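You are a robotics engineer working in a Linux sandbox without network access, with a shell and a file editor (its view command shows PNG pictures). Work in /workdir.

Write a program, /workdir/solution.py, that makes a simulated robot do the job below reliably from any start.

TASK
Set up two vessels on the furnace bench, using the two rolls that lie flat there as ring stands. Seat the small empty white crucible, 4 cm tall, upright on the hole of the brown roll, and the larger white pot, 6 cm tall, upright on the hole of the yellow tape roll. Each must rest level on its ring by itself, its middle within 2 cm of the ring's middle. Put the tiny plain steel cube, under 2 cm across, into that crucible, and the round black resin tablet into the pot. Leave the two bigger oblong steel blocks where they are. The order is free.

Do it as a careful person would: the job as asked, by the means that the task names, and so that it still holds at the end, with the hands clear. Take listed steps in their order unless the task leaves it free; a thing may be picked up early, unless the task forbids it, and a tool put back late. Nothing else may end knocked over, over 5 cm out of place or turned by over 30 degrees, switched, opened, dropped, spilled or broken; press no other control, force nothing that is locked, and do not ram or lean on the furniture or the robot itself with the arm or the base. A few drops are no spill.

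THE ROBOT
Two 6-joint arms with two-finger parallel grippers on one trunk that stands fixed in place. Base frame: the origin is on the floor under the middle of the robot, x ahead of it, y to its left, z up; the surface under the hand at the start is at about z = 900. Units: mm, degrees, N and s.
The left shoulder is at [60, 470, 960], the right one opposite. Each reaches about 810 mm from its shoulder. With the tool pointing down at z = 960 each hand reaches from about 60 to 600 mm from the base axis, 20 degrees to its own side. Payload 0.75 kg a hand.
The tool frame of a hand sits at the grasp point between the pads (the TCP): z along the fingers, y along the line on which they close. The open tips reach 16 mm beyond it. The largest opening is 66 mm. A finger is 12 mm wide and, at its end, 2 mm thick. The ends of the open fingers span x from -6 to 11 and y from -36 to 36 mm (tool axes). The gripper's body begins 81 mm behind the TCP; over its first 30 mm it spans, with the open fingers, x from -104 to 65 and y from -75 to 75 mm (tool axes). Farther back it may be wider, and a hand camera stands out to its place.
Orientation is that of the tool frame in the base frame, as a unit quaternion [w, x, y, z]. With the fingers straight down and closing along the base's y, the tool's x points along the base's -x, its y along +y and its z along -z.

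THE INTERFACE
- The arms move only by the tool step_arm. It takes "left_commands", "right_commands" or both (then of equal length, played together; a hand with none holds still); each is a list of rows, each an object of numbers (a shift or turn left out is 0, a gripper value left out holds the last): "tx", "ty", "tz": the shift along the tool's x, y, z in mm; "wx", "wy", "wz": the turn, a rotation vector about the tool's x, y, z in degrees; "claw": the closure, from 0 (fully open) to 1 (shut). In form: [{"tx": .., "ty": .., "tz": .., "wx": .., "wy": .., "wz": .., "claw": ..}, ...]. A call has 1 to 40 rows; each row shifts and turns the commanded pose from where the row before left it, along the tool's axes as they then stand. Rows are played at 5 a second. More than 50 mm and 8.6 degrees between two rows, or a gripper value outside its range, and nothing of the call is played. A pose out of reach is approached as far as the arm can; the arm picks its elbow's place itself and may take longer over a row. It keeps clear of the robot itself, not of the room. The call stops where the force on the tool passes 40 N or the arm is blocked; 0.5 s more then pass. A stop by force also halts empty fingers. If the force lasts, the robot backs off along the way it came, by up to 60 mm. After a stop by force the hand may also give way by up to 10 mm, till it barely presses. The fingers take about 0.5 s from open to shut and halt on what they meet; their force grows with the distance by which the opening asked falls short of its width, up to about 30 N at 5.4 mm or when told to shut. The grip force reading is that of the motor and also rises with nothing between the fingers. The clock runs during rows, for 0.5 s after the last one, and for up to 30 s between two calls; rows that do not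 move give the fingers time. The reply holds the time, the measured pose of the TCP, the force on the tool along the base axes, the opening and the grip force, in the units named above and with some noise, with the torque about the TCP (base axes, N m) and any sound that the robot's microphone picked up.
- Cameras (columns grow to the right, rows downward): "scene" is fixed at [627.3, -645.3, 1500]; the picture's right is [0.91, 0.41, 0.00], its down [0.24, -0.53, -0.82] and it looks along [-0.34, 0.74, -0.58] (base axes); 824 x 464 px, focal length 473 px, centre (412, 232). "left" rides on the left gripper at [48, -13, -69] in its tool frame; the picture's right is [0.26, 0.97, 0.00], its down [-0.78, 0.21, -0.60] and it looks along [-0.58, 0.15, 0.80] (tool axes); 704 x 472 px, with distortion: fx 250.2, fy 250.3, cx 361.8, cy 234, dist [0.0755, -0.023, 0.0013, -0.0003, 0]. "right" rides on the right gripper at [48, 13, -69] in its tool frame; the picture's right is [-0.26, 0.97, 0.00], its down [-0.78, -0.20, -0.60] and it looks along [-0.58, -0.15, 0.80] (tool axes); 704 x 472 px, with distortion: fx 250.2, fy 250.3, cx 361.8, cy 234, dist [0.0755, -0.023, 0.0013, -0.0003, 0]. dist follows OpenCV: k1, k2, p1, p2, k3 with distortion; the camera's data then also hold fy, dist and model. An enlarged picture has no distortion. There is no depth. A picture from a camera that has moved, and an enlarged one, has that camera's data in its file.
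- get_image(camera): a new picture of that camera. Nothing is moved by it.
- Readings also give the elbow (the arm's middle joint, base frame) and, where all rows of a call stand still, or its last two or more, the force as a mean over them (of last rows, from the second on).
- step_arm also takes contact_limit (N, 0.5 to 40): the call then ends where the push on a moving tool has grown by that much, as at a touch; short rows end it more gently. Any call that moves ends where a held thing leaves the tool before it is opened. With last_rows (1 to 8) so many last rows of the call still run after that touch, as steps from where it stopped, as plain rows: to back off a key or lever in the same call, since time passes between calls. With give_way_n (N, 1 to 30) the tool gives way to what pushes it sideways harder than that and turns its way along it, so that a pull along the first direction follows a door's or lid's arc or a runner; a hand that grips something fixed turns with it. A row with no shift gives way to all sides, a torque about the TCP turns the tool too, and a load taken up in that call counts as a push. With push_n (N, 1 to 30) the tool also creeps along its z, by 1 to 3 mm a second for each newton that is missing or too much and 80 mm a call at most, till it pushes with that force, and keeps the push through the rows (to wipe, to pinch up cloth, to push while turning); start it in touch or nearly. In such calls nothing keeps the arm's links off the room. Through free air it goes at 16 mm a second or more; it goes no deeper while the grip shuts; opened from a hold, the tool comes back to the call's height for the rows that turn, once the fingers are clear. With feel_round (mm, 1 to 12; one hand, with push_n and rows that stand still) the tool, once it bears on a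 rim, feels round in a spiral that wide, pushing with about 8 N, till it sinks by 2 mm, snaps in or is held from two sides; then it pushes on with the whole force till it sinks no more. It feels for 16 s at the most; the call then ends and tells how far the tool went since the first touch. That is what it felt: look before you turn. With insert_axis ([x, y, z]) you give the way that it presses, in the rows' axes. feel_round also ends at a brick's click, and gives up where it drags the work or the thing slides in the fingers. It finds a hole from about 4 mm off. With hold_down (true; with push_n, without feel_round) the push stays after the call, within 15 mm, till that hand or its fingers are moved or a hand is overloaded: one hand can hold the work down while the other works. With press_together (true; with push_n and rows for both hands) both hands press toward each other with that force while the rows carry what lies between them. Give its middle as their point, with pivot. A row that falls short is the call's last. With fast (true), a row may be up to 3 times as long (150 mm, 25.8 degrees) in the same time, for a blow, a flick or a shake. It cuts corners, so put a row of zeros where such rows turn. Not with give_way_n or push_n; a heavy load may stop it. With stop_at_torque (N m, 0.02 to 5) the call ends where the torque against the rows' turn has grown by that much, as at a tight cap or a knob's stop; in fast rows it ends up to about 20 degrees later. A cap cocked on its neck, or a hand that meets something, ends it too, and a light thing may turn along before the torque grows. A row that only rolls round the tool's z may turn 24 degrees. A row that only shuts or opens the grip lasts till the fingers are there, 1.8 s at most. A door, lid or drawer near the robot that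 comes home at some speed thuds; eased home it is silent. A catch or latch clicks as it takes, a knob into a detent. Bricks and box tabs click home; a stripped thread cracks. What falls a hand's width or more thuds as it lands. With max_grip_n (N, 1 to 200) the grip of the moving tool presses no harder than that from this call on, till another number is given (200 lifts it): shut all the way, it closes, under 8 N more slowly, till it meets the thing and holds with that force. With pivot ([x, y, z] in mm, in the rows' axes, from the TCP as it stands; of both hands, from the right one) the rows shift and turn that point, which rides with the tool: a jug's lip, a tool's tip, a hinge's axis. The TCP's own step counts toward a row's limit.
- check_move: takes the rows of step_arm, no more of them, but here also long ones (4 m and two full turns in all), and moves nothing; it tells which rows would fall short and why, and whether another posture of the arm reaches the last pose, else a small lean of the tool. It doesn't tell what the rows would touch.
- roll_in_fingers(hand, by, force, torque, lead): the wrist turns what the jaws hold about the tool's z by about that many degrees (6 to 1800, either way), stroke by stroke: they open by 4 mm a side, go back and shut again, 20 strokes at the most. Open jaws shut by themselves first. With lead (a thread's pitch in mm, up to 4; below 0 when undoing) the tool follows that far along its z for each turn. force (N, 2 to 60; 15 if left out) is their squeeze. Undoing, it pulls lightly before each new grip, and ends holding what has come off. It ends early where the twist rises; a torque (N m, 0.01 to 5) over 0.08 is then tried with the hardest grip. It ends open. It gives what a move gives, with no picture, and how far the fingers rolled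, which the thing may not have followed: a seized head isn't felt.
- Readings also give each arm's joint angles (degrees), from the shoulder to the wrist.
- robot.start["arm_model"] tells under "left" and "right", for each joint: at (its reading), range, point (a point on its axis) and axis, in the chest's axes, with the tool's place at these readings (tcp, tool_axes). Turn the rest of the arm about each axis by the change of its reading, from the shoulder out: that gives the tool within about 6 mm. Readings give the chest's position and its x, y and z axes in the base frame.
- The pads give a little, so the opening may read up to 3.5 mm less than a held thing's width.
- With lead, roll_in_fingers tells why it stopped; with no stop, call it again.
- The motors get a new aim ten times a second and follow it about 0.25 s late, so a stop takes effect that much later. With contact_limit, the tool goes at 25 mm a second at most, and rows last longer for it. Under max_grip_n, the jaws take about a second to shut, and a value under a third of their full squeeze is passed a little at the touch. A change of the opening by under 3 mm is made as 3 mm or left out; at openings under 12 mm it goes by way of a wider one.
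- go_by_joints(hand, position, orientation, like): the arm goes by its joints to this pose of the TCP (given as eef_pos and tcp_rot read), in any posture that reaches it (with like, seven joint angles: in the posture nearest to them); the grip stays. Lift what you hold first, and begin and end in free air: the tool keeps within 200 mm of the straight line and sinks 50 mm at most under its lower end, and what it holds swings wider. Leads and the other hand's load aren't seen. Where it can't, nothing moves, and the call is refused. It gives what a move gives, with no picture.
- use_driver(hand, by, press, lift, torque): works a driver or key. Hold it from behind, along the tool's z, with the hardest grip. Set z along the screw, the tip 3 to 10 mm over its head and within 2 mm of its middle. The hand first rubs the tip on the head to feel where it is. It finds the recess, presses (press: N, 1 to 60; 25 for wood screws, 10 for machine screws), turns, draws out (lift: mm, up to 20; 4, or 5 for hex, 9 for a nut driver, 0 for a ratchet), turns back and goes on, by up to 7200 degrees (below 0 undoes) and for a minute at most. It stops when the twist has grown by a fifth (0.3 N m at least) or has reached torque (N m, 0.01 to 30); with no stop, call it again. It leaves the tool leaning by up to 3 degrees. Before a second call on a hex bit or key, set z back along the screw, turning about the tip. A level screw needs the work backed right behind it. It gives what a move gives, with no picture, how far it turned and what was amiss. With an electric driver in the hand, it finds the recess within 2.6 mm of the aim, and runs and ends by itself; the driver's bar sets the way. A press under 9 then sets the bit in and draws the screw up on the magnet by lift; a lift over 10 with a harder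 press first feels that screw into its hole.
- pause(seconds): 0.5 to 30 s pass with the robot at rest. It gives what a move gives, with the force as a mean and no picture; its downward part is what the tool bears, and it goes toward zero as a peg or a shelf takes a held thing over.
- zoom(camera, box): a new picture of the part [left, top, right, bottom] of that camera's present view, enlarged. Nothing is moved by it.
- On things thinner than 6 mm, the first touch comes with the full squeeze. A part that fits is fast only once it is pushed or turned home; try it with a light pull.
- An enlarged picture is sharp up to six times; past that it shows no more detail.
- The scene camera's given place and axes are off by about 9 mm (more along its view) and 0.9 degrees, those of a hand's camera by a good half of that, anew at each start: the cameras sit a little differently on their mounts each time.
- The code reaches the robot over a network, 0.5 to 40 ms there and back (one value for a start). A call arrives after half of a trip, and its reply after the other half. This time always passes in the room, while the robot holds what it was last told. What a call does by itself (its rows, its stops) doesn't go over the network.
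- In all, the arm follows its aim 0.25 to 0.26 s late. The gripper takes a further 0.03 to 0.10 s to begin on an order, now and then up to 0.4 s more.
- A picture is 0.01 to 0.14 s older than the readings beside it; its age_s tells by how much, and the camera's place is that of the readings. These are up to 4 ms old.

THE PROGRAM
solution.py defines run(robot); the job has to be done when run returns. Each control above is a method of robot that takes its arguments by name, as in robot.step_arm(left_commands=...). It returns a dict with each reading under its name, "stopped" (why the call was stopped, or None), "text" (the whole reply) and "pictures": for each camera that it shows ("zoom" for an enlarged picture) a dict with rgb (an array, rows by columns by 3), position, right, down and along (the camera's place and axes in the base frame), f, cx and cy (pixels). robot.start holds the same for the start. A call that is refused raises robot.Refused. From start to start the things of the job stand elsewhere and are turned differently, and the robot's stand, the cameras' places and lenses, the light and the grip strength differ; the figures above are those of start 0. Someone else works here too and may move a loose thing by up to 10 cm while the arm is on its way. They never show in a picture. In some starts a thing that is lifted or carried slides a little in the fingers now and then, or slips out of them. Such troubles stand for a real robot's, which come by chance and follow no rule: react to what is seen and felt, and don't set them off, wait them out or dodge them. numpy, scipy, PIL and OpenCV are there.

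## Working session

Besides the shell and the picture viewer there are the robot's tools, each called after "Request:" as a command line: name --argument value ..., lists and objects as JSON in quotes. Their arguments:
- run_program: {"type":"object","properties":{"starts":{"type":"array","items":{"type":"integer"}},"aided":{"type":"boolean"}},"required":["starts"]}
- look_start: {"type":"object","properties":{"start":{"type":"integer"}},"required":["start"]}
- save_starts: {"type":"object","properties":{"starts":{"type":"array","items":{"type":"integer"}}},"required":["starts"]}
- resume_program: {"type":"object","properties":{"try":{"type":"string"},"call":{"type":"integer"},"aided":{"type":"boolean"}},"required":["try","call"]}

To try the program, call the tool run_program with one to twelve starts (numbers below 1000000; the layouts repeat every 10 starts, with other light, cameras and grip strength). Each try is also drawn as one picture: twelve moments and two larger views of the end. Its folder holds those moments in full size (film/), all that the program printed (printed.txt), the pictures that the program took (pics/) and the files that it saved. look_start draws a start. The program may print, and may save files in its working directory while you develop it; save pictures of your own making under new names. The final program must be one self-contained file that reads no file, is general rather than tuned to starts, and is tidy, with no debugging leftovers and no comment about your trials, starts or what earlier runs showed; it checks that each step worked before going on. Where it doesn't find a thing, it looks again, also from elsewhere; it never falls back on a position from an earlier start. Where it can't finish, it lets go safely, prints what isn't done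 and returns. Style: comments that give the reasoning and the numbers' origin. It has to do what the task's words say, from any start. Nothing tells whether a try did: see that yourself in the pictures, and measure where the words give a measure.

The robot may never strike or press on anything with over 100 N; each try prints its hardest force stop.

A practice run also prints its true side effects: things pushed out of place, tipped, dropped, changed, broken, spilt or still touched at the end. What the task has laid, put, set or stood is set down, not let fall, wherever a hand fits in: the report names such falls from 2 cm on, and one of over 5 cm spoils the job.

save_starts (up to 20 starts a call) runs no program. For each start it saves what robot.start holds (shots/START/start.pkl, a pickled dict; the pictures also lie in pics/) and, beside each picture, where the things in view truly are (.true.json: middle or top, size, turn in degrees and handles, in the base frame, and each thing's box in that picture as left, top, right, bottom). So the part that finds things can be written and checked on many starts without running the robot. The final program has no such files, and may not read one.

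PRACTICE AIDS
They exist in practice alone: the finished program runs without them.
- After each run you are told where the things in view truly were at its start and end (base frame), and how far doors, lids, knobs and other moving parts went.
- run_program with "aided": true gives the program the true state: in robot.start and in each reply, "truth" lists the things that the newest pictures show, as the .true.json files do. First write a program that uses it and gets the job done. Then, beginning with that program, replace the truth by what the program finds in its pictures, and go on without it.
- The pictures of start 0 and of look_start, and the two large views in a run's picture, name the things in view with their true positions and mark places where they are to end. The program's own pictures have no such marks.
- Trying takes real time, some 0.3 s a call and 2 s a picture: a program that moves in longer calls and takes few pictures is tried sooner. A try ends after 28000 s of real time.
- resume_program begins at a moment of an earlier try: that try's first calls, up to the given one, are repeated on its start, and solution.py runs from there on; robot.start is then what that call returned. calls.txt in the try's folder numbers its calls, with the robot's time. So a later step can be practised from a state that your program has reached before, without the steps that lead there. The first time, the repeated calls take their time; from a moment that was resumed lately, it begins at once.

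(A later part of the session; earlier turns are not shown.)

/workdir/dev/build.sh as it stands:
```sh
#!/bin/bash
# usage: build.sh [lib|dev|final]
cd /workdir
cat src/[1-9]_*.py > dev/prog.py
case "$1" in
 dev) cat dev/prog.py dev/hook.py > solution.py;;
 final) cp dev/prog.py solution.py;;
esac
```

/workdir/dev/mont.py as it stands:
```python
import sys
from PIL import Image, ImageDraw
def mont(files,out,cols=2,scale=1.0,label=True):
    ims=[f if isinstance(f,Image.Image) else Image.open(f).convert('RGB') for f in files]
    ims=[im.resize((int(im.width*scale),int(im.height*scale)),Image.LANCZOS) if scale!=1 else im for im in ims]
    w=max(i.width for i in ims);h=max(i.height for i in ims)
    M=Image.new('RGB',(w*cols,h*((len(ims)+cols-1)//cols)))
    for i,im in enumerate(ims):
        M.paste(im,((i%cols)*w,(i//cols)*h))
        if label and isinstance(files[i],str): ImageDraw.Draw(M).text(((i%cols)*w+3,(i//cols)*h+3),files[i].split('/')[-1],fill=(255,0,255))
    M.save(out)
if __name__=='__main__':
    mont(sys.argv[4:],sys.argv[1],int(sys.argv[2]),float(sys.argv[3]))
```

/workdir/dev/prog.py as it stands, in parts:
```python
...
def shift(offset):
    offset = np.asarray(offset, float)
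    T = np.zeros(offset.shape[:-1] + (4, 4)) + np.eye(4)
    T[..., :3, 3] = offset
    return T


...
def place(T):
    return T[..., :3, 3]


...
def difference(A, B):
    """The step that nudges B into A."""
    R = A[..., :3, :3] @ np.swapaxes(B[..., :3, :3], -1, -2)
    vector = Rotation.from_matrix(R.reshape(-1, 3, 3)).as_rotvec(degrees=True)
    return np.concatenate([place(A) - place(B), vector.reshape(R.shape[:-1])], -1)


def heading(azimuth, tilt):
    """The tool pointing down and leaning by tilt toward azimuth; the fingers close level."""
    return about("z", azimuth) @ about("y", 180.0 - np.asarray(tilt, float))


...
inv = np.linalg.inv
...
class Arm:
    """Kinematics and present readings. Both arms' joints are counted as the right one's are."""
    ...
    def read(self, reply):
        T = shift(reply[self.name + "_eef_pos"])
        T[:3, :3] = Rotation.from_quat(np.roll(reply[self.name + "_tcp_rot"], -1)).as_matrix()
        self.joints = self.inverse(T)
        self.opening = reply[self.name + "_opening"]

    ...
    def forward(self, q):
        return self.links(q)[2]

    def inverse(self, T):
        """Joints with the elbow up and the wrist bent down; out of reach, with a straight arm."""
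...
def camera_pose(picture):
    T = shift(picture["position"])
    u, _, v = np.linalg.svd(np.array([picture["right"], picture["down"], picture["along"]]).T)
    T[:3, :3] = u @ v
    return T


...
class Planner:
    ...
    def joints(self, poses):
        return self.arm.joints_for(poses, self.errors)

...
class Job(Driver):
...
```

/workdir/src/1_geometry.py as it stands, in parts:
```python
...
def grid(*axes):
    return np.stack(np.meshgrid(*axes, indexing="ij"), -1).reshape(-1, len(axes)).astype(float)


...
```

View /workdir/start0/pics/000_scene.png

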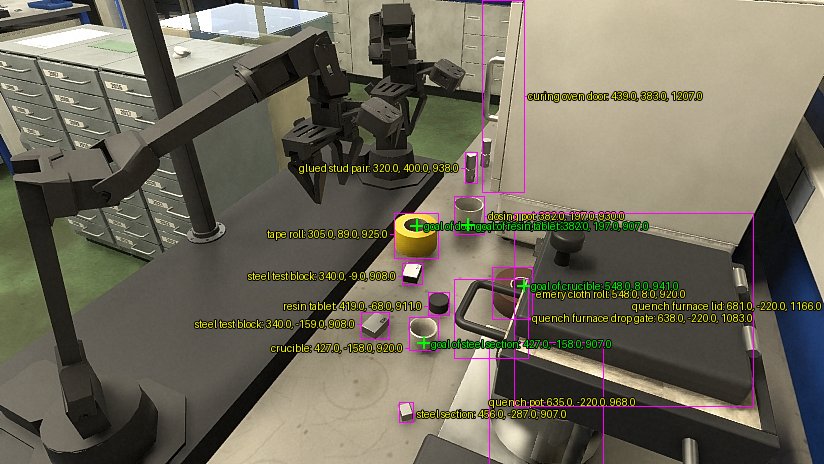

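```bash
cd /workdir && dev/build.sh lib && cat dev/prog.py > solution.py && cat >> solution.py <<'EOF'

import pickle
def run(robot):
    d=Job(robot); arm=d.arms['right']; out=[]
    def to(q,n=1,still=1):
        cs=np.linspace(arm.command,q,n+1); cs=np.array(list(cs)+[q]*still); T=arm.forward(cs)
        steps=difference(inv(T[:-1])@T[1:],np.eye(4))
        r=robot.step_arm(right_commands=[dict(zip(("tx","ty","tz","wx","wy","wz"),s)) for s in steps.tolist()]); arm.read(r); arm.command=q.copy(); a=arm.joints.copy()
        r2=robot.pause(seconds=1.0); arm.read(r2)
        out.append((q.copy(),a,arm.joints.copy(),r['right_wrist_force']+r['right_wrist_torque'],r2['right_wrist_force']+r2['right_wrist_torque'],r['time_s']))
    for p,t in(([380,-220,1050],0),([480,-80,1090],40)):
        q0=arm.inverse(shift(p)@heading(30,t)); to(q0-2,12); to(q0,2)
        for s in [.3,.1,.1,.05,.05]+[-.2]*13+[-1,-2,2.5,-2.2,2.2,-2,2,.5,-3]+[.4]*7:
            to(arm.command+s)
    pickle.dump(out,open('id.pkl','wb'))
EOF
```

```text
(no output)
```

Request:
run_program --starts '[7,6]'

```text
start 7: the program crashed; ended at 70 s after 57 calls; force stops 0; side effects: none; picture: runs/006_start7/film.png
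truly, at the start (base frame, mm): crucible middle [351.0, -197.0, 920.0], turned 15.0 degrees; emery cloth roll middle [510.0, -48.0, 920.0], turned 49.0 degrees; dosing pot middle [350.0, 333.0, 930.0], turned 90.0 degrees; tape roll middle [334.0, 211.0, 925.0], turned -89.0 degrees; steel section middle [427.0, -300.0, 907.0], turned 125.0 degrees; resin tablet middle [317.0, -90.0, 911.0], turned 167.0 degrees; steel test block middle [390.0, 51.0, 908.0], turned -80.0 degrees; steel test block middle [390.0, -99.0, 908.0], turned -100.0 degrees; quench furnace heat switch middle [555.0, -272.0, 966.0], turned to 0.0 degrees (shut 0.0, open 90.0); quench furnace drop gate middle [688.0, -70.0, 1083.0], slid to 0.0 (shut 0.0, open 122.0)
truly, at the end (base frame, mm): crucible middle [351.0, -197.0, 920.0], turned 15.0 degrees; emery cloth roll middle [510.0, -48.0, 920.0], turned 49.0 degrees; dosing pot middle [350.0, 333.0, 930.0], turned 90.0 degrees; tape roll middle [334.0, 211.0, 925.0], turned -89.0 degrees; steel section middle [427.0, -300.0, 907.0], turned 125.0 degrees; resin tablet middle [317.0, -90.0, 911.0], turned 167.0 degrees; quench furnace heat switch middle [555.0, -272.0, 966.0], turned to 0.0 degrees (shut 0.0, open 90.0); steel test block middle [390.0, -99.0, 908.0], turned -100.0 degrees; steel test block middle [390.0, 51.0, 908.0], turned -80.0 degrees; quench furnace drop gate middle [688.0, -70.0, 1083.0], slid to 0.0 (shut 0.0, open 122.0); quench pot middle [685.0, -70.0, 968.0], turned 90.0 degrees; quench furnace lid middle [731.0, -70.0, 1166.0], turned to -0.0 degrees (shut 0.0, open 100.0)
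truly, parts that move: quench furnace heat switch turns from 0 (shut) to 90 (open) degrees: 0 at the start, 0 to 0 on the way, 0 at the end; quench furnace drop gate slides from 0 (shut) to 122 (open) mm: 0 at the start, 0 to 0 on the way, 0 at the end; quench furnace lid turns from 0 (shut) to 100 (open) degrees: -0 at the start, -0 to -0 on the way, -0 at the end
Traceback (most recent call last):
  File "solution.py", line 1505, in run
    to(arm.command+s)
    ~~^^^^^^^^^^^^^^^
  File "solution.py", line 1499, in to
    r=robot.step_arm(right_commands=[dict(zip(("tx","ty","tz","wx","wy","wz"),s)) for s in steps.tolist()]); arm.read(r); arm.command=q.copy(); a=arm.joints.copy()
Refused: row 1 steps farther than a row can; nothing moved

start 6: the program crashed; ended at 71 s after 57 calls; force stops 0; side effects: none; picture: runs/006_start6/film.png
truly, at the start (base frame, mm): crucible middle [480.0, -248.0, 920.0], turned -14.0 degrees; emery cloth roll middle [538.0, 5.0, 920.0], turned -11.0 degrees; dosing pot middle [414.0, 236.0, 930.0], turned -133.0 degrees; tape roll middle [391.0, 100.0, 925.0], turned 90.0 degrees; steel section middle [546.0, -106.0, 907.0], turned 132.0 degrees; resin tablet middle [471.0, -96.0, 911.0], turned -98.0 degrees; steel test block middle [401.0, 0.0, 908.0], turned -80.0 degrees; glued stud pair middle [420.0, 350.0, 938.0], turned 90.0 degrees; curing oven door middle [539.0, 333.0, 1207.0], turned to 0.0 degrees (shut 0.0, open 110.0); steel test block middle [401.0, -150.0, 908.0], turned -100.0 degrees; glued stud pair middle [430.0, 450.0, 938.0], turned 90.0 degrees; quench furnace heat switch middle [605.0, -472.0, 966.0], turned to 0.0 degrees (shut 0.0, open 90.0)
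truly, at the end (base frame, mm): crucible middle [480.0, -248.0, 920.0], turned -14.0 degrees; emery cloth roll middle [538.0, 5.0, 920.0], turned -11.0 degrees; dosing pot middle [414.0, 236.0, 930.0], turned -133.0 degrees; tape roll middle [391.0, 100.0, 925.0], turned 90.0 degrees; steel section middle [546.0, -106.0, 907.0], turned 132.0 degrees; resin tablet middle [471.0, -96.0, 911.0], turned -98.0 degrees; steel test block middle [401.0, -150.0, 908.0], turned -100.0 degrees; steel test block middle [401.0, 0.0, 908.0], turned -80.0 degrees; quench furnace heat switch middle [605.0, -472.0, 966.0], turned to 0.0 degrees (shut 0.0, open 90.0); quench furnace drop gate middle [738.0, -270.0, 1083.0], slid to 0.0 (shut 0.0, open 122.0); glued stud pair middle [420.0, 350.0, 938.0], turned 90.0 degrees; curing oven door middle [539.0, 333.0, 1207.0], turned to 0.0 degrees (shut 0.0, open 110.0); quench pot middle [735.0, -270.0, 968.0], turned 90.0 degrees; quench furnace lid middle [781.0, -270.0, 1166.0], turned to -0.0 degrees (shut 0.0, open 100.0); glued stud pair middle [430.0, 450.0, 938.0], turned 90.0 degrees
truly, parts that move: curing oven door turns from 0 (shut) to 110 (open) degrees: 0 at the start, 0 to 0 on the way, 0 at the end; quench furnace heat switch turns from 0 (shut) to 90 (open) degrees: 0 at the start, 0 to 0 on the way, 0 at the end; quench furnace drop gate slides from 0 (shut) to 122 (open) mm: 0 at the start, 0 to 0 on the way, 0 at the end; quench furnace lid turns from 0 (shut) to 100 (open) degrees: -0 at the start, -0 to -0 on the way, -0 at the end
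Traceback (most recent call last):
  File "solution.py", line 1505, in run
    to(arm.command+s)
    ~~^^^^^^^^^^^^^^^
  File "solution.py", line 1499, in to
    r=robot.step_arm(right_commands=[dict(zip(("tx","ty","tz","wx","wy","wz"),s)) for s in steps.tolist()]); arm.read(r); arm.command=q.copy(); a=arm.joints.copy()
Refused: row 1 steps farther than a row can; nothing moved
```

```bash
cd /workdir && sed -i 's/to(arm.command+s)/to(arm.command+s,1+int(abs(s)\/1.5))/; s/to(q0-2,12); to(q0,2)/to(q0-2,16); to(q0,2)/' solution.py
```

```text
(no output)
```

Request:
run_program --starts '[7]' --aided true

```text
start 7: the program ran to its end; ended at 184 s after 144 calls; force stops 0; side effects: none; picture: runs/007_start7/film.png
truly, at the start (base frame, mm): crucible middle [351.0, -197.0, 920.0], turned 15.0 degrees; emery cloth roll middle [510.0, -48.0, 920.0], turned 49.0 degrees; dosing pot middle [350.0, 333.0, 930.0], turned 90.0 degrees; tape roll middle [334.0, 211.0, 925.0], turned -89.0 degrees; steel section middle [427.0, -300.0, 907.0], turned 125.0 degrees; resin tablet middle [317.0, -90.0, 911.0], turned 167.0 degrees; steel test block middle [390.0, 51.0, 908.0], turned -80.0 degrees; steel test block middle [390.0, -99.0, 908.0], turned -100.0 degrees; quench furnace heat switch middle [555.0, -272.0, 966.0], turned to 0.0 degrees (shut 0.0, open 90.0); quench furnace drop gate middle [688.0, -70.0, 1083.0], slid to 0.0 (shut 0.0, open 122.0)
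truly, at the end (base frame, mm): crucible middle [351.0, -197.0, 920.0], turned 15.0 degrees; emery cloth roll middle [510.0, -48.0, 920.0], turned 49.0 degrees; dosing pot middle [350.0, 333.0, 930.0], turned 90.0 degrees; tape roll middle [334.0, 211.0, 925.0], turned -89.0 degrees; steel section middle [427.0, -300.0, 907.0], turned 125.0 degrees; resin tablet middle [317.0, -90.0, 911.0], turned 167.0 degrees; quench furnace drop gate middle [688.0, -70.0, 1083.0], slid to 0.0 (shut 0.0, open 122.0); quench furnace lid middle [731.0, -70.0, 1166.0], turned to -0.0 degrees (shut 0.0, open 100.0); quench furnace heat switch middle [555.0, -272.0, 966.0], turned to 0.0 degrees (shut 0.0, open 90.0); steel test block middle [390.0, -99.0, 908.0], turned -100.0 degrees; steel test block middle [390.0, 51.0, 908.0], turned -80.0 degrees; quench pot middle [685.0, -70.0, 968.0], turned 90.0 degrees
truly, parts that move: quench furnace heat switch turns from 0 (shut) to 90 (open) degrees: 0 at the start, 0 to 0 on the way, 0 at the end; quench furnace drop gate slides from 0 (shut) to 122 (open) mm: 0 at the start, 0 to 0 on the way, 0 at the end; quench furnace lid turns from 0 (shut) to 100 (open) degrees: -0 at the start, -0 to -0 on the way, -0 at the end
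```

```bash
cd /workdir && cat > dev/m2.py <<'EOF'
from util import *
import matplotlib; matplotlib.use('Agg')
import matplotlib.pyplot as plt
o=pickle.load(open(sys.argv[1],'rb'))
C,A,B=(np.array([x[k] for x in o]) for k in range(3))
f,ax=plt.subplots(6,2,figsize=(14,11))
n=len(o)//2
for h in range(2):
    s=slice(h*n+1,h*n+n)
    for j in range(6):
        a=ax[j,h]; a.plot((C-A)[s,j],'.-'); a.plot((C-B)[s,j],'x'); a.grid()
        b=a.twinx(); b.plot(C[s,j],'k:',lw=.7)
plt.tight_layout(); plt.savefig('/tmp/m2.png',dpi=80)
EOF
python dev/m2.py runs/007_start7/id.pkl
```

```text
Traceback (most recent call last):
  File "/workdir/dev/m2.py", line 2, in <module>
    import matplotlib; matplotlib.use('Agg')
    ^^^^^^^^^^^^^^^^^
ModuleNotFoundError: No module named 'matplotlib'
```

```bash
cd /workdir && cat > dev/m2.py <<'EOF'
from util import *
o=pickle.load(open(sys.argv[1],'rb'))
C,A,B=(np.array([x[k] for x in o]) for k in range(3))
for i in range(1,len(o)//2): print('%5.2f'%(C[i]-C[i-1])[0],'lead',(C-A)[i],'creep',(B-A)[i],'dq',A[i]-B[i-1])
print((C-A)[len(o)//2+1:][[0,1,2,5,18,19,20,21,22,23,24,25,26,27,-1]])
EOF
python dev/m2.py runs/007_start7/id.pkl | sed 's/  */ /g'
```

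```text
 2.00 lead [ 0.36 0.52 0.36 -0.28 0.23 0.01] creep [ 0.06 0.06 0.02 -0.06 0.08 0.06] dq [1.77 0.41 1.72 1.76 1.6 1.97]
 0.30 lead [ 0.37 0.69 -0.04 -0.42 0.31 0.27] creep [ 0.08 0.08 0.06 -0.06 0.01 0.08] dq [ 0.23 0.08 0.68 0.51 0.15 -0.02]
 0.10 lead [ 0.25 0.61 0.1 -0.25 0.15 0.15] creep [ 0.01 -0.04 0.14 0. -0.09 0.01] dq [ 0.14 0.1 -0.09 -0.01 0.25 0.14]
 0.10 lead [ 0.31 0.69 0.07 -0.45 0.28 0.2 ] creep [ 0.02 -0.03 0.12 -0. -0.09 -0.09] dq [ 0.04 0.07 -0.01 0.3 0.06 0.04]
 0.05 lead [ 0.32 0.77 -0.05 -0.44 0.35 0.33] creep [ 0.05 0.07 -0. -0.06 0.08 0.05] dq [ 0.02 -0.01 0.05 0.05 0.06 0.02]
 0.05 lead [ 0.31 0.74 -0.02 -0.33 0.36 0.32] creep [-0.02 0.03 0.06 0.05 0.02 -0.02] dq [ 0.01 0.01 0.02 0. -0.03 0.01]
-0.20 lead [ 0.09 0.48 -0.31 -0.52 0.05 0.1 ] creep [-0.01 0.02 -0.04 -0. 0.02 -0.01] dq [ 0.03 0.03 0.03 -0.06 0.08 0.03]
-0.20 lead [ 0.1 0.23 -0.38 -0.67 -0.12 0.11] creep [-0.04 -0.05 0.04 0.06 -0.15 -0.05] dq [-0.2 0.04 -0.09 -0.05 -0.05 -0.2 ]
-0.20 lead [ 0.1 -0.01 -0.29 -0.78 -0.36 0.22] creep [-0.1 -0.05 0.01 0.06 -0.11 -0.1 ] dq [-0.16 0.08 -0.33 -0.15 0.18 -0.26]
-0.20 lead [ 0.29 -0.2 -0.43 -0.89 -0.43 0.41] creep [ 0.01 -0.01 -0.06 -0.04 -0.03 0.01] dq [-0.29 0.04 -0.07 -0.15 -0.02 -0.29]
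-0.20 lead [ 0.15 -0.4 -0.48 -0.44 -0.43 0.17] creep [ 0.03 -0.02 -0.05 -0.04 -0.04 0.03] dq [-0.07 0.01 -0.09 -0.6 -0.17 0.03]
-0.20 lead [-0.12 -0.52 -0.56 -0.36 -0.45 -0.1 ] creep [-0.16 -0.02 -0.03 0.06 -0.1 -0.16] dq [ 0.05 -0.06 -0.07 -0.24 -0.14 0.05]
-0.20 lead [ 0.02 -0.7 -0.7 -0.41 -0.05 0.04] creep [ 0. -0.07 0.04 -0.04 -0.07 0. ] dq [-0.18 -0. -0.03 -0.21 -0.5 -0.18]
-0.20 lead [ 0.02 -0.94 -0.63 -0.38 -0.19 0.05] creep [-0.07 -0.12 0.01 0.07 -0.04 -0.07] dq [-0.21 0.12 -0.31 -0.19 0.02 -0.21]
-0.20 lead [ 0.03 -1.07 -0.4 -0.52 -0.43 0.17] creep [ 0.03 -0.06 0.01 -0.04 -0.05 0.03] dq [-0.13 0.05 -0.45 -0.12 0.07 -0.25]
-0.20 lead [ 0.05 -1.16 -0.53 -0.6 -0.49 0.19] creep [-0.06 -0.03 -0.12 -0.04 0.03 -0.06] dq [-0.25 -0.06 -0.07 -0.08 -0.09 -0.25]
-0.20 lead [-0.03 -1.24 -0.58 -0.6 -0.41 0.13] creep [-0.03 0.03 -0.19 -0.04 0.05 -0.03] dq [-0.06 -0.09 -0.03 -0.17 -0.3 -0.09]
-0.20 lead [ 0.06 -1.45 -0.27 -0.66 -0.43 -0.02] creep [ 0.01 -0.15 0.06 -0.08 -0.12 0.01] dq [-0.26 -0.02 -0.32 -0.09 -0.24 -0.01]
-0.20 lead [-0.05 -1.14 -0.54 -0.61 -0.06 -0.09] creep [-0.05 0.03 -0.14 0. 0.1 -0.05] dq [-0.1 -0.36 0.01 -0.18 -0.44 -0.14]
-1.00 lead [ 0.16 -1.3 -0.28 -0.59 -0.37 0.29] creep [-0.07 -0.13 0.04 0.08 -0.07 -0.07] dq [-1.16 -0.87 -1.13 -1.02 -0.8 -1.34]
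-2.00 lead [ 0.36 -1.13 -0.59 -0.97 -0.57 0.4 ] creep [-0.02 0.04 -0.22 0.01 0.18 -0.03] dq [-2.14 -2.04 -1.73 -1.69 -1.73 -2.04]
 2.50 lead [ 0.46 1.09 -0.41 -0.29 0.55 0.42] creep [ 0. 0.02 0.06 0.05 0.03 -0.11] dq [2.42 0.24 2.54 1.82 1.2 2.52]
-2.20 lead [ 0.37 -0.92 -0.82 -0.74 -0.12 0.38] creep [-0. -0.06 -0.01 -0.03 -0.05 -0. ] dq [-2.11 -0.21 -1.86 -1.8 -1.56 -2.06]
 2.20 lead [ 0.49 0.88 -0.02 -0.34 0.25 0.57] creep [-0.02 0.02 0.1 0.04 -0.01 -0.01] dq [2.09 0.46 1.41 1.83 1.87 2.02]
-2.00 lead [ 0.28 -1.02 -0.85 -0.84 -0.14 0.23] creep [-0.04 -0.04 -0.04 -0.03 -0.02 -0.05] dq [-1.77 -0.11 -1.27 -1.55 -1.6 -1.66]
 2.00 lead [ 0.33 0.66 0.33 -0.48 -0.07 0.04] creep [0. 0.06 0.01 0.04 0.04 0. ] dq [1.99 0.36 0.86 1.67 1.95 2.24]
 0.50 lead [ 0.39 0.7 0.07 -0.34 0.2 0.15] creep [0.07 0.04 0. 0.03 0.07 0.07] dq [0.44 0.4 0.75 0.32 0.2 0.39]
-3.00 lead [ 0.12 -1.39 -0.52 -0.74 -0.22 0.17] creep [ 0.03 -0.11 0.01 -0.09 -0.11 0.14] dq [-2.8 -0.95 -2.41 -2.64 -2.66 -3.09]
 0.40 lead [ 0.54 -0.9 -0.05 -0.62 0.25 0.47] creep [ 0.02 0. -0.04 -0. 0.04 0.02] dq [-0.05 0.03 -0.07 0.37 0.04 -0.04]
 0.40 lead [ 0.57 -0.4 0.29 -0.42 0.06 0.49] creep [ 0.02 -0.01 0.01 -0. -0. 0.02] dq [ 0.34 -0.1 0.1 0.21 0.54 0.36]
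 0.40 lead [ 0.57 -0.06 0.57 -0.47 0.05 0.33] creep [ 0.02 -0.06 0.16 -0.01 -0.09 0.03] dq [0.38 0.06 0.11 0.45 0.41 0.54]
 0.40 lead [ 0.48 0.41 0.05 -0.3 0.3 0.18] creep [ 0.04 -0.02 0.11 -0.01 -0.08 0.05] dq [ 0.47 -0. 0.76 0.24 0.25 0.52]
 0.40 lead [ 0.48 0.45 0.38 -0.32 0.06 0.25] creep [ 0.07 -0.02 0.12 -0.12 -0.06 0.07] dq [ 0.36 0.38 -0.04 0.43 0.72 0.28]
 0.40 lead [ 0.43 0.59 0.48 -0.3 0.06 0.04] creep [ 0.12 0.08 0.04 -0.08 0.03 0.01] dq [0.38 0.27 0.18 0.49 0.46 0.54]
 0.40 lead [ 0.41 0.7 0.31 -0.4 0.17 0.33] creep [-0.07 0.06 0.07 0.15 -0.06 0.05] dq [0.29 0.22 0.52 0.59 0.26 0.1 ]
[[ 0.47 0.71 0.24 -0.7 0.17 0.69]
 [ 0.33 0.69 0.2 -0.4 0.24 0.41]
 [ 0.38 0.56 0.23 -0.63 -0.01 0.39]
 [ 0.32 0.47 0.33 -0.33 -0.16 0.1 ]
 [-0.02 -1.73 -0.25 -0.65 -0.53 -0.04]
 [-0.14 -1.32 -0.56 -0.55 -0.12 -0.02]
 [-0.06 -1.54 -0.46 -0.75 -0.55 0.01]
 [ 0.38 0.64 0.36 -0.44 -0.01 0.27]
 [ 0.24 -1.38 -0.51 -0.93 -0.37 0.17]
 [ 0.43 0.62 0.4 -0.63 -0.1 0.52]
 [ 0.22 -1.44 -0.72 -1.29 -0.24 0.51]
 [ 0.29 0.6 0.35 -0.35 0.01 0.15]
 [ 0.28 0.55 0.38 -0.52 -0.02 0.2 ]
 [ 0.09 -1.58 -0.46 -0.99 -0.3 0.06]
 [ 0.16 0.89 -0.28 -0.24 0.34 -0.03]]
```

```bash
cd /workdir && cat > /tmp/a.py <<'EOF'
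import sys; sys.path.insert(0,'/workdir/dev')
from util import *
import prog as P
log=pickle.load(open('runs/005_start7/log.pkl','rb')); st=log[0][2]
arm=P.Arm('right',st); L=P.Arm('left',st)
print(log[8][2]['text'][:1500]); print(log[7][2].keys(), log[7][2]['pictures']['right'].keys())
for i in range(4,48):
    n,kw,r=log[i]
    if 'right_eef_pos' in r:
        arm.read(r); print(i,n[:4],r['time_s'],r['right_eef_pos'],r['right_tcp_rot'],r['right_joint angles'],arm.joints,'L',r['left_eef_pos'],r['left_joint angles'][1:4])
    else:
        p=r['pictures'].get('right')
        if p: T=P.camera_pose(p)@P.inv(arm.mount); print(i,'pic',P.place(T),arm.inverse(T),p.get('age_s'))
EOF
python /tmp/a.py | sed 's/  */ /g' | cut -c1-260
```

```text
time_s: 31.7
left_eef_pos: [217.3, 459.2, 1123.4]
left_tcp_rot: [-0.011, 0.001, 0.999, -0.052]
left_wrist_force: [6.7, -2.3, 3.6]
left_wrist_torque: [0.06, -0.29, 0.05]
left_opening: 66.0
left_gripper_force: 0.1
left_joint angles: [-3.6, -35.6, 0.0, 109.5, 6.2, 107.6, -2.0]
left_elbow: [-66.0, 462.0, 1239.1]
right_eef_pos: [432.1, -303.2, 943.4]
right_tcp_rot: [-0.026, -0.274, 0.961, -0.023]
right_wrist_force: [-1.0, -1.1, 5.0]
right_wrist_torque: [-0.14, 0.32, -0.03]
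right_opening: 40.0
right_gripper_force: 0.0
right_joint angles: [25.2, 14.8, 0.0, 93.2, -2.2, 75.4, -6.1]
right_elbow: [181.1, -412.9, 1235.1]
right joints allow a turn about the tool's z of: [180.0, -170.0]
chest position: [0.0, -0.1, 960.2]
chest axes: [[1.0, 0.0, 0.0], [0.0, 1.0, 0.0], [0.0, 0.0, 1.0]]
dict_keys(['stopped', 'text', 'taken', 'truth', 'pictures']) dict_keys(['position', 'right', 'down', 'along', 'f', 'cx', 'cy', 'fy', 'dist', 'model', 'age_s', 'rgb'])
4 step 25.7 [265.4, -117.6, 1146.1] [-0.003, -0.001, 1.0, -0.004] [59.7, 14.1, 0.0, 54.5, 0.1, 112.1, 59.6] [ 59.74 14.03 54.65 0.07 111.89 59.65] L [218.2, 459.3, 1123.9] [-35.5, 0.0, 109.3]
5 step 26.8 [265.4, -117.6, 1146.2] [-0.003, -0.001, 1.0, -0.004] [59.7, 14.1, 0.0, 54.5, 0.1, 112.1, 59.6] [ 59.74 14.04 54.62 0.07 111.91 59.65] L [217.9, 459.4, 1123.7] [-35.5, 0.0, 109.4]
6 step 29.7 [427.9, -307.0, 967.6] [-0.019, -0.275, 0.961, -0.015] [24.6, 11.9, 0.0, 92.3, -1.4, 78.2, -7.1] [24.59 11.9 92.44 -1.4 78.08 -7.03] L [217.5, 459.2, 1123.6] [-35.6, 0.0, 109.5]
7 pic [ 427.91 -306.78 967.9 ] [24.58 11.86 92.44 -1.32 78.04 -7.16] 0.114
8 step 31.7 [432.1, -303.2, 943.4] [-0.026, -0.274, 0.961, -0.023] [25.2, 14.8, 0.0, 93.2, -2.2, 75.4, -6.1] [25.2 14.77 93.17 -2.19 75.44 -6.02] L [217.3, 459.2, 1123.4] [-35.6, 0.0, 109.5]
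9 step 32.7 [433.5, -299.2, 946.9] [-0.02, -0.271, 0.962, -0.015] [25.2, 14.5, 0.0, 92.8, -1.4, 75.2, -5.8] [25.23 14.57 92.71 -1.36 75.27 -5.86] L [217.2, 459.2, 1123.4] [-35.6, 0.0, 109.5]
10 step 33.7 [431.0, -300.7, 947.0] [-0.024, -0.278, 0.96, -0.016] [25.2, 14.3, 0.0, 93.0, -1.5, 75.7, -6.7] [25.22 14.34 93.05 -1.42 75.63 -6.7 ] L [217.1, 459.2, 1123.3] [-35.6, 0.0, 109.5]
11 step 34.6 [433.4, -301.8, 947.8] [-0.02, -0.275, 0.961, -0.02] [25.2, 14.3, 0.0, 92.9, -2.0, 75.4, -6.2] [25.19 14.36 92.85 -1.96 75.43 -6.22] L [217.0, 459.2, 1123.3] [-35.6, 0.0, 109.5]
12 pic [ 433.16 -301.38 947.72] [25.26 14.24 93.04 -1.97 75.17 -6.17] 0.113
13 step 35.7 [432.9, -301.2, 945.8] [-0.017, -0.273, 0.961, -0.023] [25.5, 14.3, 0.0, 93.3, -2.3, 74.8, -5.7] [25.48 14.27 93.39 -2.36 74.72 -5.57] L [217.0, 459.2, 1123.0] [-35.7, 0.0, 109.6]
14 step 36.6 [431.5, -299.8, 946.3] [-0.018, -0.273, 0.961, -0.024] [25.8, 14.3, 0.0, 93.3, -2.5, 75.1, -5.3] [25.78 14.2 93.39 -2.44 74.93 -5.25] L [216.9, 459.2, 1122.9] [-35.7, 0.0, 109.6]
15 pic [ 431.3 -299.55 946.07] [25.81 14.2 93.44 -2.42 74.88 -5.31] 0.114
16 step 38.6 [432.2, -301.4, 921.7] [-0.017, -0.272, 0.962, -0.024] [25.5, 15.7, 0.0, 96.2, -2.5, 70.6, -5.2] [25.55 15.69 96.18 -2.52 70.53 -5.14] L [216.8, 459.2, 1122.9] [-35.7, 0.0, 109.6]
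17 step 39.5 [432.4, -298.7, 921.3] [-0.016, -0.277, 0.96, -0.017] [25.5, 15.7, 0.0, 96.2, -1.7, 70.2, -6.1] [25.51 15.79 96.09 -1.72 70.26 -6.07] L [216.7, 459.2, 1122.9] [-35.7, 0.0, 109.6]
18 step 40.4 [430.2, -299.7, 920.5] [-0.02, -0.277, 0.96, -0.022] [25.8, 15.7, 0.0, 96.3, -2.3, 70.7, -5.6] [25.75 15.76 96.32 -2.23 70.62 -5.65] L [216.6, 459.2, 1122.9] [-35.7, 0.0, 109.6]
19 step 41.3 [434.0, -301.5, 921.6] [-0.013, -0.272, 0.962, -0.023] [25.4, 15.7, 0.0, 96.1, -2.5, 70.2, -5.4] [25.41 15.68 96.2 -2.5 70.05 -5.27] L [216.6, 459.2, 1122.9] [-35.7, 0.0, 109.6]
20 pic [ 433.99 -301.34 921.47] [25.38 15.67 96.25 -2.4 69.96 -5.38] 0.11
21 step 42.4 [433.3, -302.1, 922.1] [-0.016, -0.272, 0.962, -0.024] [25.4, 15.7, 0.0, 96.0, -2.5, 70.6, -5.3] [25.4 15.71 96.06 -2.55 70.51 -5.27] L [216.5, 459.2, 1122.9] [-35.7, 0.0, 109.6]
22 step 43.3 [431.2, -297.3, 922.0] [-0.017, -0.278, 0.96, -0.016] [25.7, 15.7, 0.0, 96.0, -1.5, 70.6, -6.1] [25.69 15.71 96.06 -1.58 70.46 -6.06] L [216.5, 459.2, 1122.9] [-35.7, 0.0, 109.6]
23 step 44.2 [433.0, -301.4, 923.5] [-0.019, -0.274, 0.961, -0.021] [25.3, 15.8, 0.0, 95.7, -2.1, 71.2, -5.9] [25.32 15.79 95.66 -2.13 71.11 -5.77] L [216.4, 459.2, 1123.1] [-35.8, 0.0, 109.6]
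24 step 45.2 [431.8, -302.0, 920.2] [-0.018, -0.269, 0.963, -0.023] [25.4, 15.8, 0.0, 96.3, -2.4, 70.4, -5.1] [25.43 15.75 96.4 -2.38 70.35 -4.94] L [216.4, 459.2, 1123.1] [-35.8, 0.0, 109.6]
25 pic [ 431.76 -301.68 920.16] [25.45 15.7 96.48 -2.33 70.21 -5.07] 0.132
26 step 46.3 [431.6, -301.2, 921.4] [-0.02, -0.28, 0.959, -0.023] [25.5, 15.8, 0.0, 96.1, -2.4, 70.8, -6.2] [25.54 15.82 96.06 -2.36 70.83 -6.19] L [216.3, 459.2, 1123.1] [-35.8, 0.0, 109.6]
27 step 47.2 [432.2, -298.8, 921.6] [-0.015, -0.275, 0.961, -0.023] [25.8, 15.8, 0.0, 96.1, -2.5, 70.4, -5.3] [25.84 15.74 96.12 -2.45 70.3 -5.23] L [216.3, 459.2, 1123.2] [-35.8, 0.0, 109.6]
28 step 48.1 [432.0, -298.7, 921.8] [-0.016, -0.277, 0.961, -0.018] [25.6, 15.7, 0.0, 96.1, -1.9, 70.4, -5.9] [25.58 15.7 96.12 -1.84 70.34 -5.93] L [216.2, 459.2, 1123.2] [-35.8, 0.0, 109.6]
29 step 49.0 [430.4, -300.1, 922.8] [-0.022, -0.273, 0.961, -0.021] [25.6, 15.7, 0.0, 95.9, -2.0, 71.4, -5.5] [25.61 15.74 95.89 -2.05 71.28 -5.4 ] L [216.2, 459.2, 1123.2] [-35.8, 0.0, 109.6]
30 pic [ 430.07 -299.97 922.93] [25.6 15.64 96.01 -1.96 71.18 -5.54] 0.106
31 step 51.4 [430.8, -299.6, 923.6] [-0.022, -0.273, 0.961, -0.02] [25.6, 15.7, 0.0, 95.8, -1.9, 71.4, -5.5] [25.59 15.77 95.67 -1.93 71.44 -5.46] L [216.1, 459.2, 1123.2] [-35.8, 0.0, 109.6]
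32 step 53.3 [431.1, -300.1, 947.4] [-0.025, -0.273, 0.961, -0.021] [25.6, 14.4, 0.0, 92.8, -2.0, 76.0, -5.7] [25.54 14.52 92.72 -1.95 76. -5.65] L [216.0, 459.2, 1123.2] [-35.8, 0.0, 109.7]
33 pic [ 430.83 -299.75 947.74] [25.61 14.37 92.86 -1.97 75.84 -5.69] 0.12
34 step 56.8 [355.6, -197.7, 978.2] [0.071, -0.352, 0.933, 0.014] [43.5, 4.8, 0.0, 100.3, -1.9, 66.8, 2.8] [ 43.49 4.73 100.41 -1.82 66.74 2.75] L [215.9, 459.2, 1123.3] [-35.9, 0.0, 109.7]
35 pic [ 355.44 -197.45 978.25] [ 43.54 4.66 100.51 -1.84 66.59 2.79] 0.115
36 step 58.4 [356.2, -202.4, 965.4] [0.068, -0.361, 0.93, 0.009] [43.1, 5.2, 0.0, 102.2, -2.2, 64.9, 1.4] [ 43.08 5.21 102.29 -2.14 64.89 1.43] L [215.9, 459.4, 1123.2] [-35.9, 0.0, 109.7]
37 step 59.3 [354.2, -200.5, 966.5] [0.064, -0.356, 0.932, 0.013] [43.2, 5.2, 0.0, 102.0, -1.5, 65.4, 1.8] [ 43.2 5.28 101.95 -1.54 65.42 1.94] L [215.9, 459.4, 1123.2] [-35.9, 0.0, 109.7]
38 step 60.2 [355.7, -199.0, 969.5] [0.069, -0.357, 0.931, 0.015] [43.2, 5.1, 0.0, 101.6, -1.6, 65.3, 1.9] [ 43.21 5.12 101.61 -1.54 65.29 1.8 ] L [215.9, 459.4, 1123.3] [-35.9, 0.0, 109.7]
39 step 61.2 [355.7, -200.1, 967.5] [0.072, -0.36, 0.93, 0.011] [43.4, 5.1, 0.0, 102.1, -2.2, 64.8, 1.9] [ 43.37 5.01 102.18 -2.15 64.7 1.83] L [215.9, 459.4, 1123.3] [-35.9, 0.0, 109.7]
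40 pic [ 355.27 -199.84 967.42] [ 43.43 4.98 102.24 -2.13 64.65 1.92] 0.118
41 step 63.2 [353.7, -199.5, 946.3] [0.068, -0.355, 0.932, 0.017] [43.2, 6.2, 0.0, 104.8, -1.4, 61.0, 2.1] [ 43.24 6.22 104.84 -1.33 60.98 2.1 ] L [215.8, 459.4, 1123.3] [-35.9, 0.0, 109.7]
42 step 64.1 [355.2, -199.9, 947.2] [0.066, -0.361, 0.93, 0.012] [43.3, 6.6, 0.0, 104.2, -1.8, 61.9, 1.5] [ 43.25 6.55 104.19 -1.77 61.74 1.55] L [215.8, 459.4, 1123.3] [-35.9, 0.0, 109.7]
43 pic [ 355.03 -199.92 947.4 ] [ 43.27 6.47 104.27 -1.8 61.66 1.54] 0.131
44 step 65.8 [355.5, -200.2, 941.0] [0.069, -0.361, 0.93, 0.012] [43.3, 6.8, 0.0, 105.1, -2.0, 60.3, 1.7] [ 43.25 6.8 105.17 -1.95 60.2 1.67] L [215.7, 459.4, 1123.4] [-35.9, 0.0, 109.7]
45 pic [ 355.46 -199.82 941.07] [ 43.28 6.77 105.2 -1.91 60.08 1.64] 0.102
46 step 67.4 [355.9, -199.4, 940.4] [0.07, -0.361, 0.93, 0.011] [43.3, 6.9, 0.0, 105.1, -2.1, 60.0, 1.8] [ 43.38 6.95 105.09 -2.14 60.06 1.89] L [215.7, 459.4, 1123.4] [-35.9, 0.0, 109.7]
47 step 70.2 [350.7, -205.9, 985.1] [0.069, -0.361, 0.93, 0.01] [43.2, 2.9, 0.0, 101.2, -2.1, 68.0, 1.3] [ 43.23 2.96 101.27 -2.05 68.01 1.44] L [215.7, 459.4, 1123.4] [-36.0, 0.0, 109.7]
```

```bash
cd /workdir && cat dev/prog.py > solution.py && cat >> solution.py <<'EOF'

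def run(robot):
    d=Job(robot); arm=d.arms['right']; F=open('id.txt','w')
    def show(tag,r): print(tag,r['time_s'],r['right_eef_pos'],r['right_tcp_rot'],r['right_joint angles'],r['right_wrist_force'],file=F)
    q=arm.inverse(shift([380,-220,1050])@heading(0,0))
    T=arm.forward(np.linspace(arm.command,q,13)); steps=difference(inv(T[:-1])@T[1:],np.eye(4))
    show('go',robot.step_arm(right_commands=[dict(zip(("tx","ty","tz","wx","wy","wz"),s)) for s in steps.tolist()]))
    for i in range(5): show('pause',robot.pause(seconds=.5))
    for i in range(6): show('still',robot.step_arm(right_commands=[{}]))
    for i in range(4): show('still5',robot.step_arm(right_commands=[{}]*5))
    for i in range(6): show('tiny',robot.step_arm(right_commands=[{'ty':.01}]))
    for i in range(12): show('y.5',robot.step_arm(right_commands=[{'ty':.5}]))
    for i in range(8): show('y.5s',robot.step_arm(right_commands=[{'ty':.5},{},{},{}]))
    for i in range(8): show('y.5c',robot.step_arm(right_commands=[{'ty':.5}],contact_limit=35))
    for i in range(14): show('z2',robot.step_arm(right_commands=[{'tz':2}]))
    for i in range(8): show('z2x4',robot.step_arm(right_commands=[{'tz':.5}]*4))
EOF
```

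```text
(no output)
```

Request:
run_program --starts '[7]' --aided true

```text
start 7: the program ran to its end; ended at 68 s after 72 calls; force stops 0; side effects: none; picture: runs/008_start7/film.png
truly, at the start (base frame, mm): crucible middle [351.0, -197.0, 920.0], turned 15.0 degrees; emery cloth roll middle [510.0, -48.0, 920.0], turned 49.0 degrees; dosing pot middle [350.0, 333.0, 930.0], turned 90.0 degrees; tape roll middle [334.0, 211.0, 925.0], turned -89.0 degrees; steel section middle [427.0, -300.0, 907.0], turned 125.0 degrees; resin tablet middle [317.0, -90.0, 911.0], turned 167.0 degrees; steel test block middle [390.0, 51.0, 908.0], turned -80.0 degrees; steel test block middle [390.0, -99.0, 908.0], turned -100.0 degrees; quench furnace heat switch middle [555.0, -272.0, 966.0], turned to 0.0 degrees (shut 0.0, open 90.0); quench furnace drop gate middle [688.0, -70.0, 1083.0], slid to 0.0 (shut 0.0, open 122.0)
truly, at the end (base frame, mm): crucible middle [351.0, -197.0, 920.0], turned 15.0 degrees; emery cloth roll middle [510.0, -48.0, 920.0], turned 49.0 degrees; dosing pot middle [350.0, 333.0, 930.0], turned 90.0 degrees; tape roll middle [334.0, 211.0, 925.0], turned -89.0 degrees; steel section middle [427.0, -300.0, 907.0], turned 125.0 degrees; resin tablet middle [317.0, -90.0, 911.0], turned 167.0 degrees; steel test block middle [390.0, -99.0, 908.0], turned -100.0 degrees; quench furnace heat switch middle [555.0, -272.0, 966.0], turned to 0.0 degrees (shut 0.0, open 90.0); steel test block middle [390.0, 51.0, 908.0], turned -80.0 degrees; quench pot middle [685.0, -70.0, 968.0], turned 90.0 degrees; quench furnace drop gate middle [688.0, -70.0, 1083.0], slid to 0.0 (shut 0.0, open 122.0); quench furnace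 lid middle [731.0, -70.0, 1166.0], turned to -0.0 degrees (shut 0.0, open 100.0)
truly, parts that move: quench furnace heat switch turns from 0 (shut) to 90 (open) degrees: 0 at the start, 0 to 0 on the way, 0 at the end; quench furnace drop gate slides from 0 (shut) to 122 (open) mm: 0 at the start, 0 to 0 on the way, 0 at the end; quench furnace lid turns from 0 (shut) to 100 (open) degrees: -0 at the start, -0 to -0 on the way, -0 at the end
```

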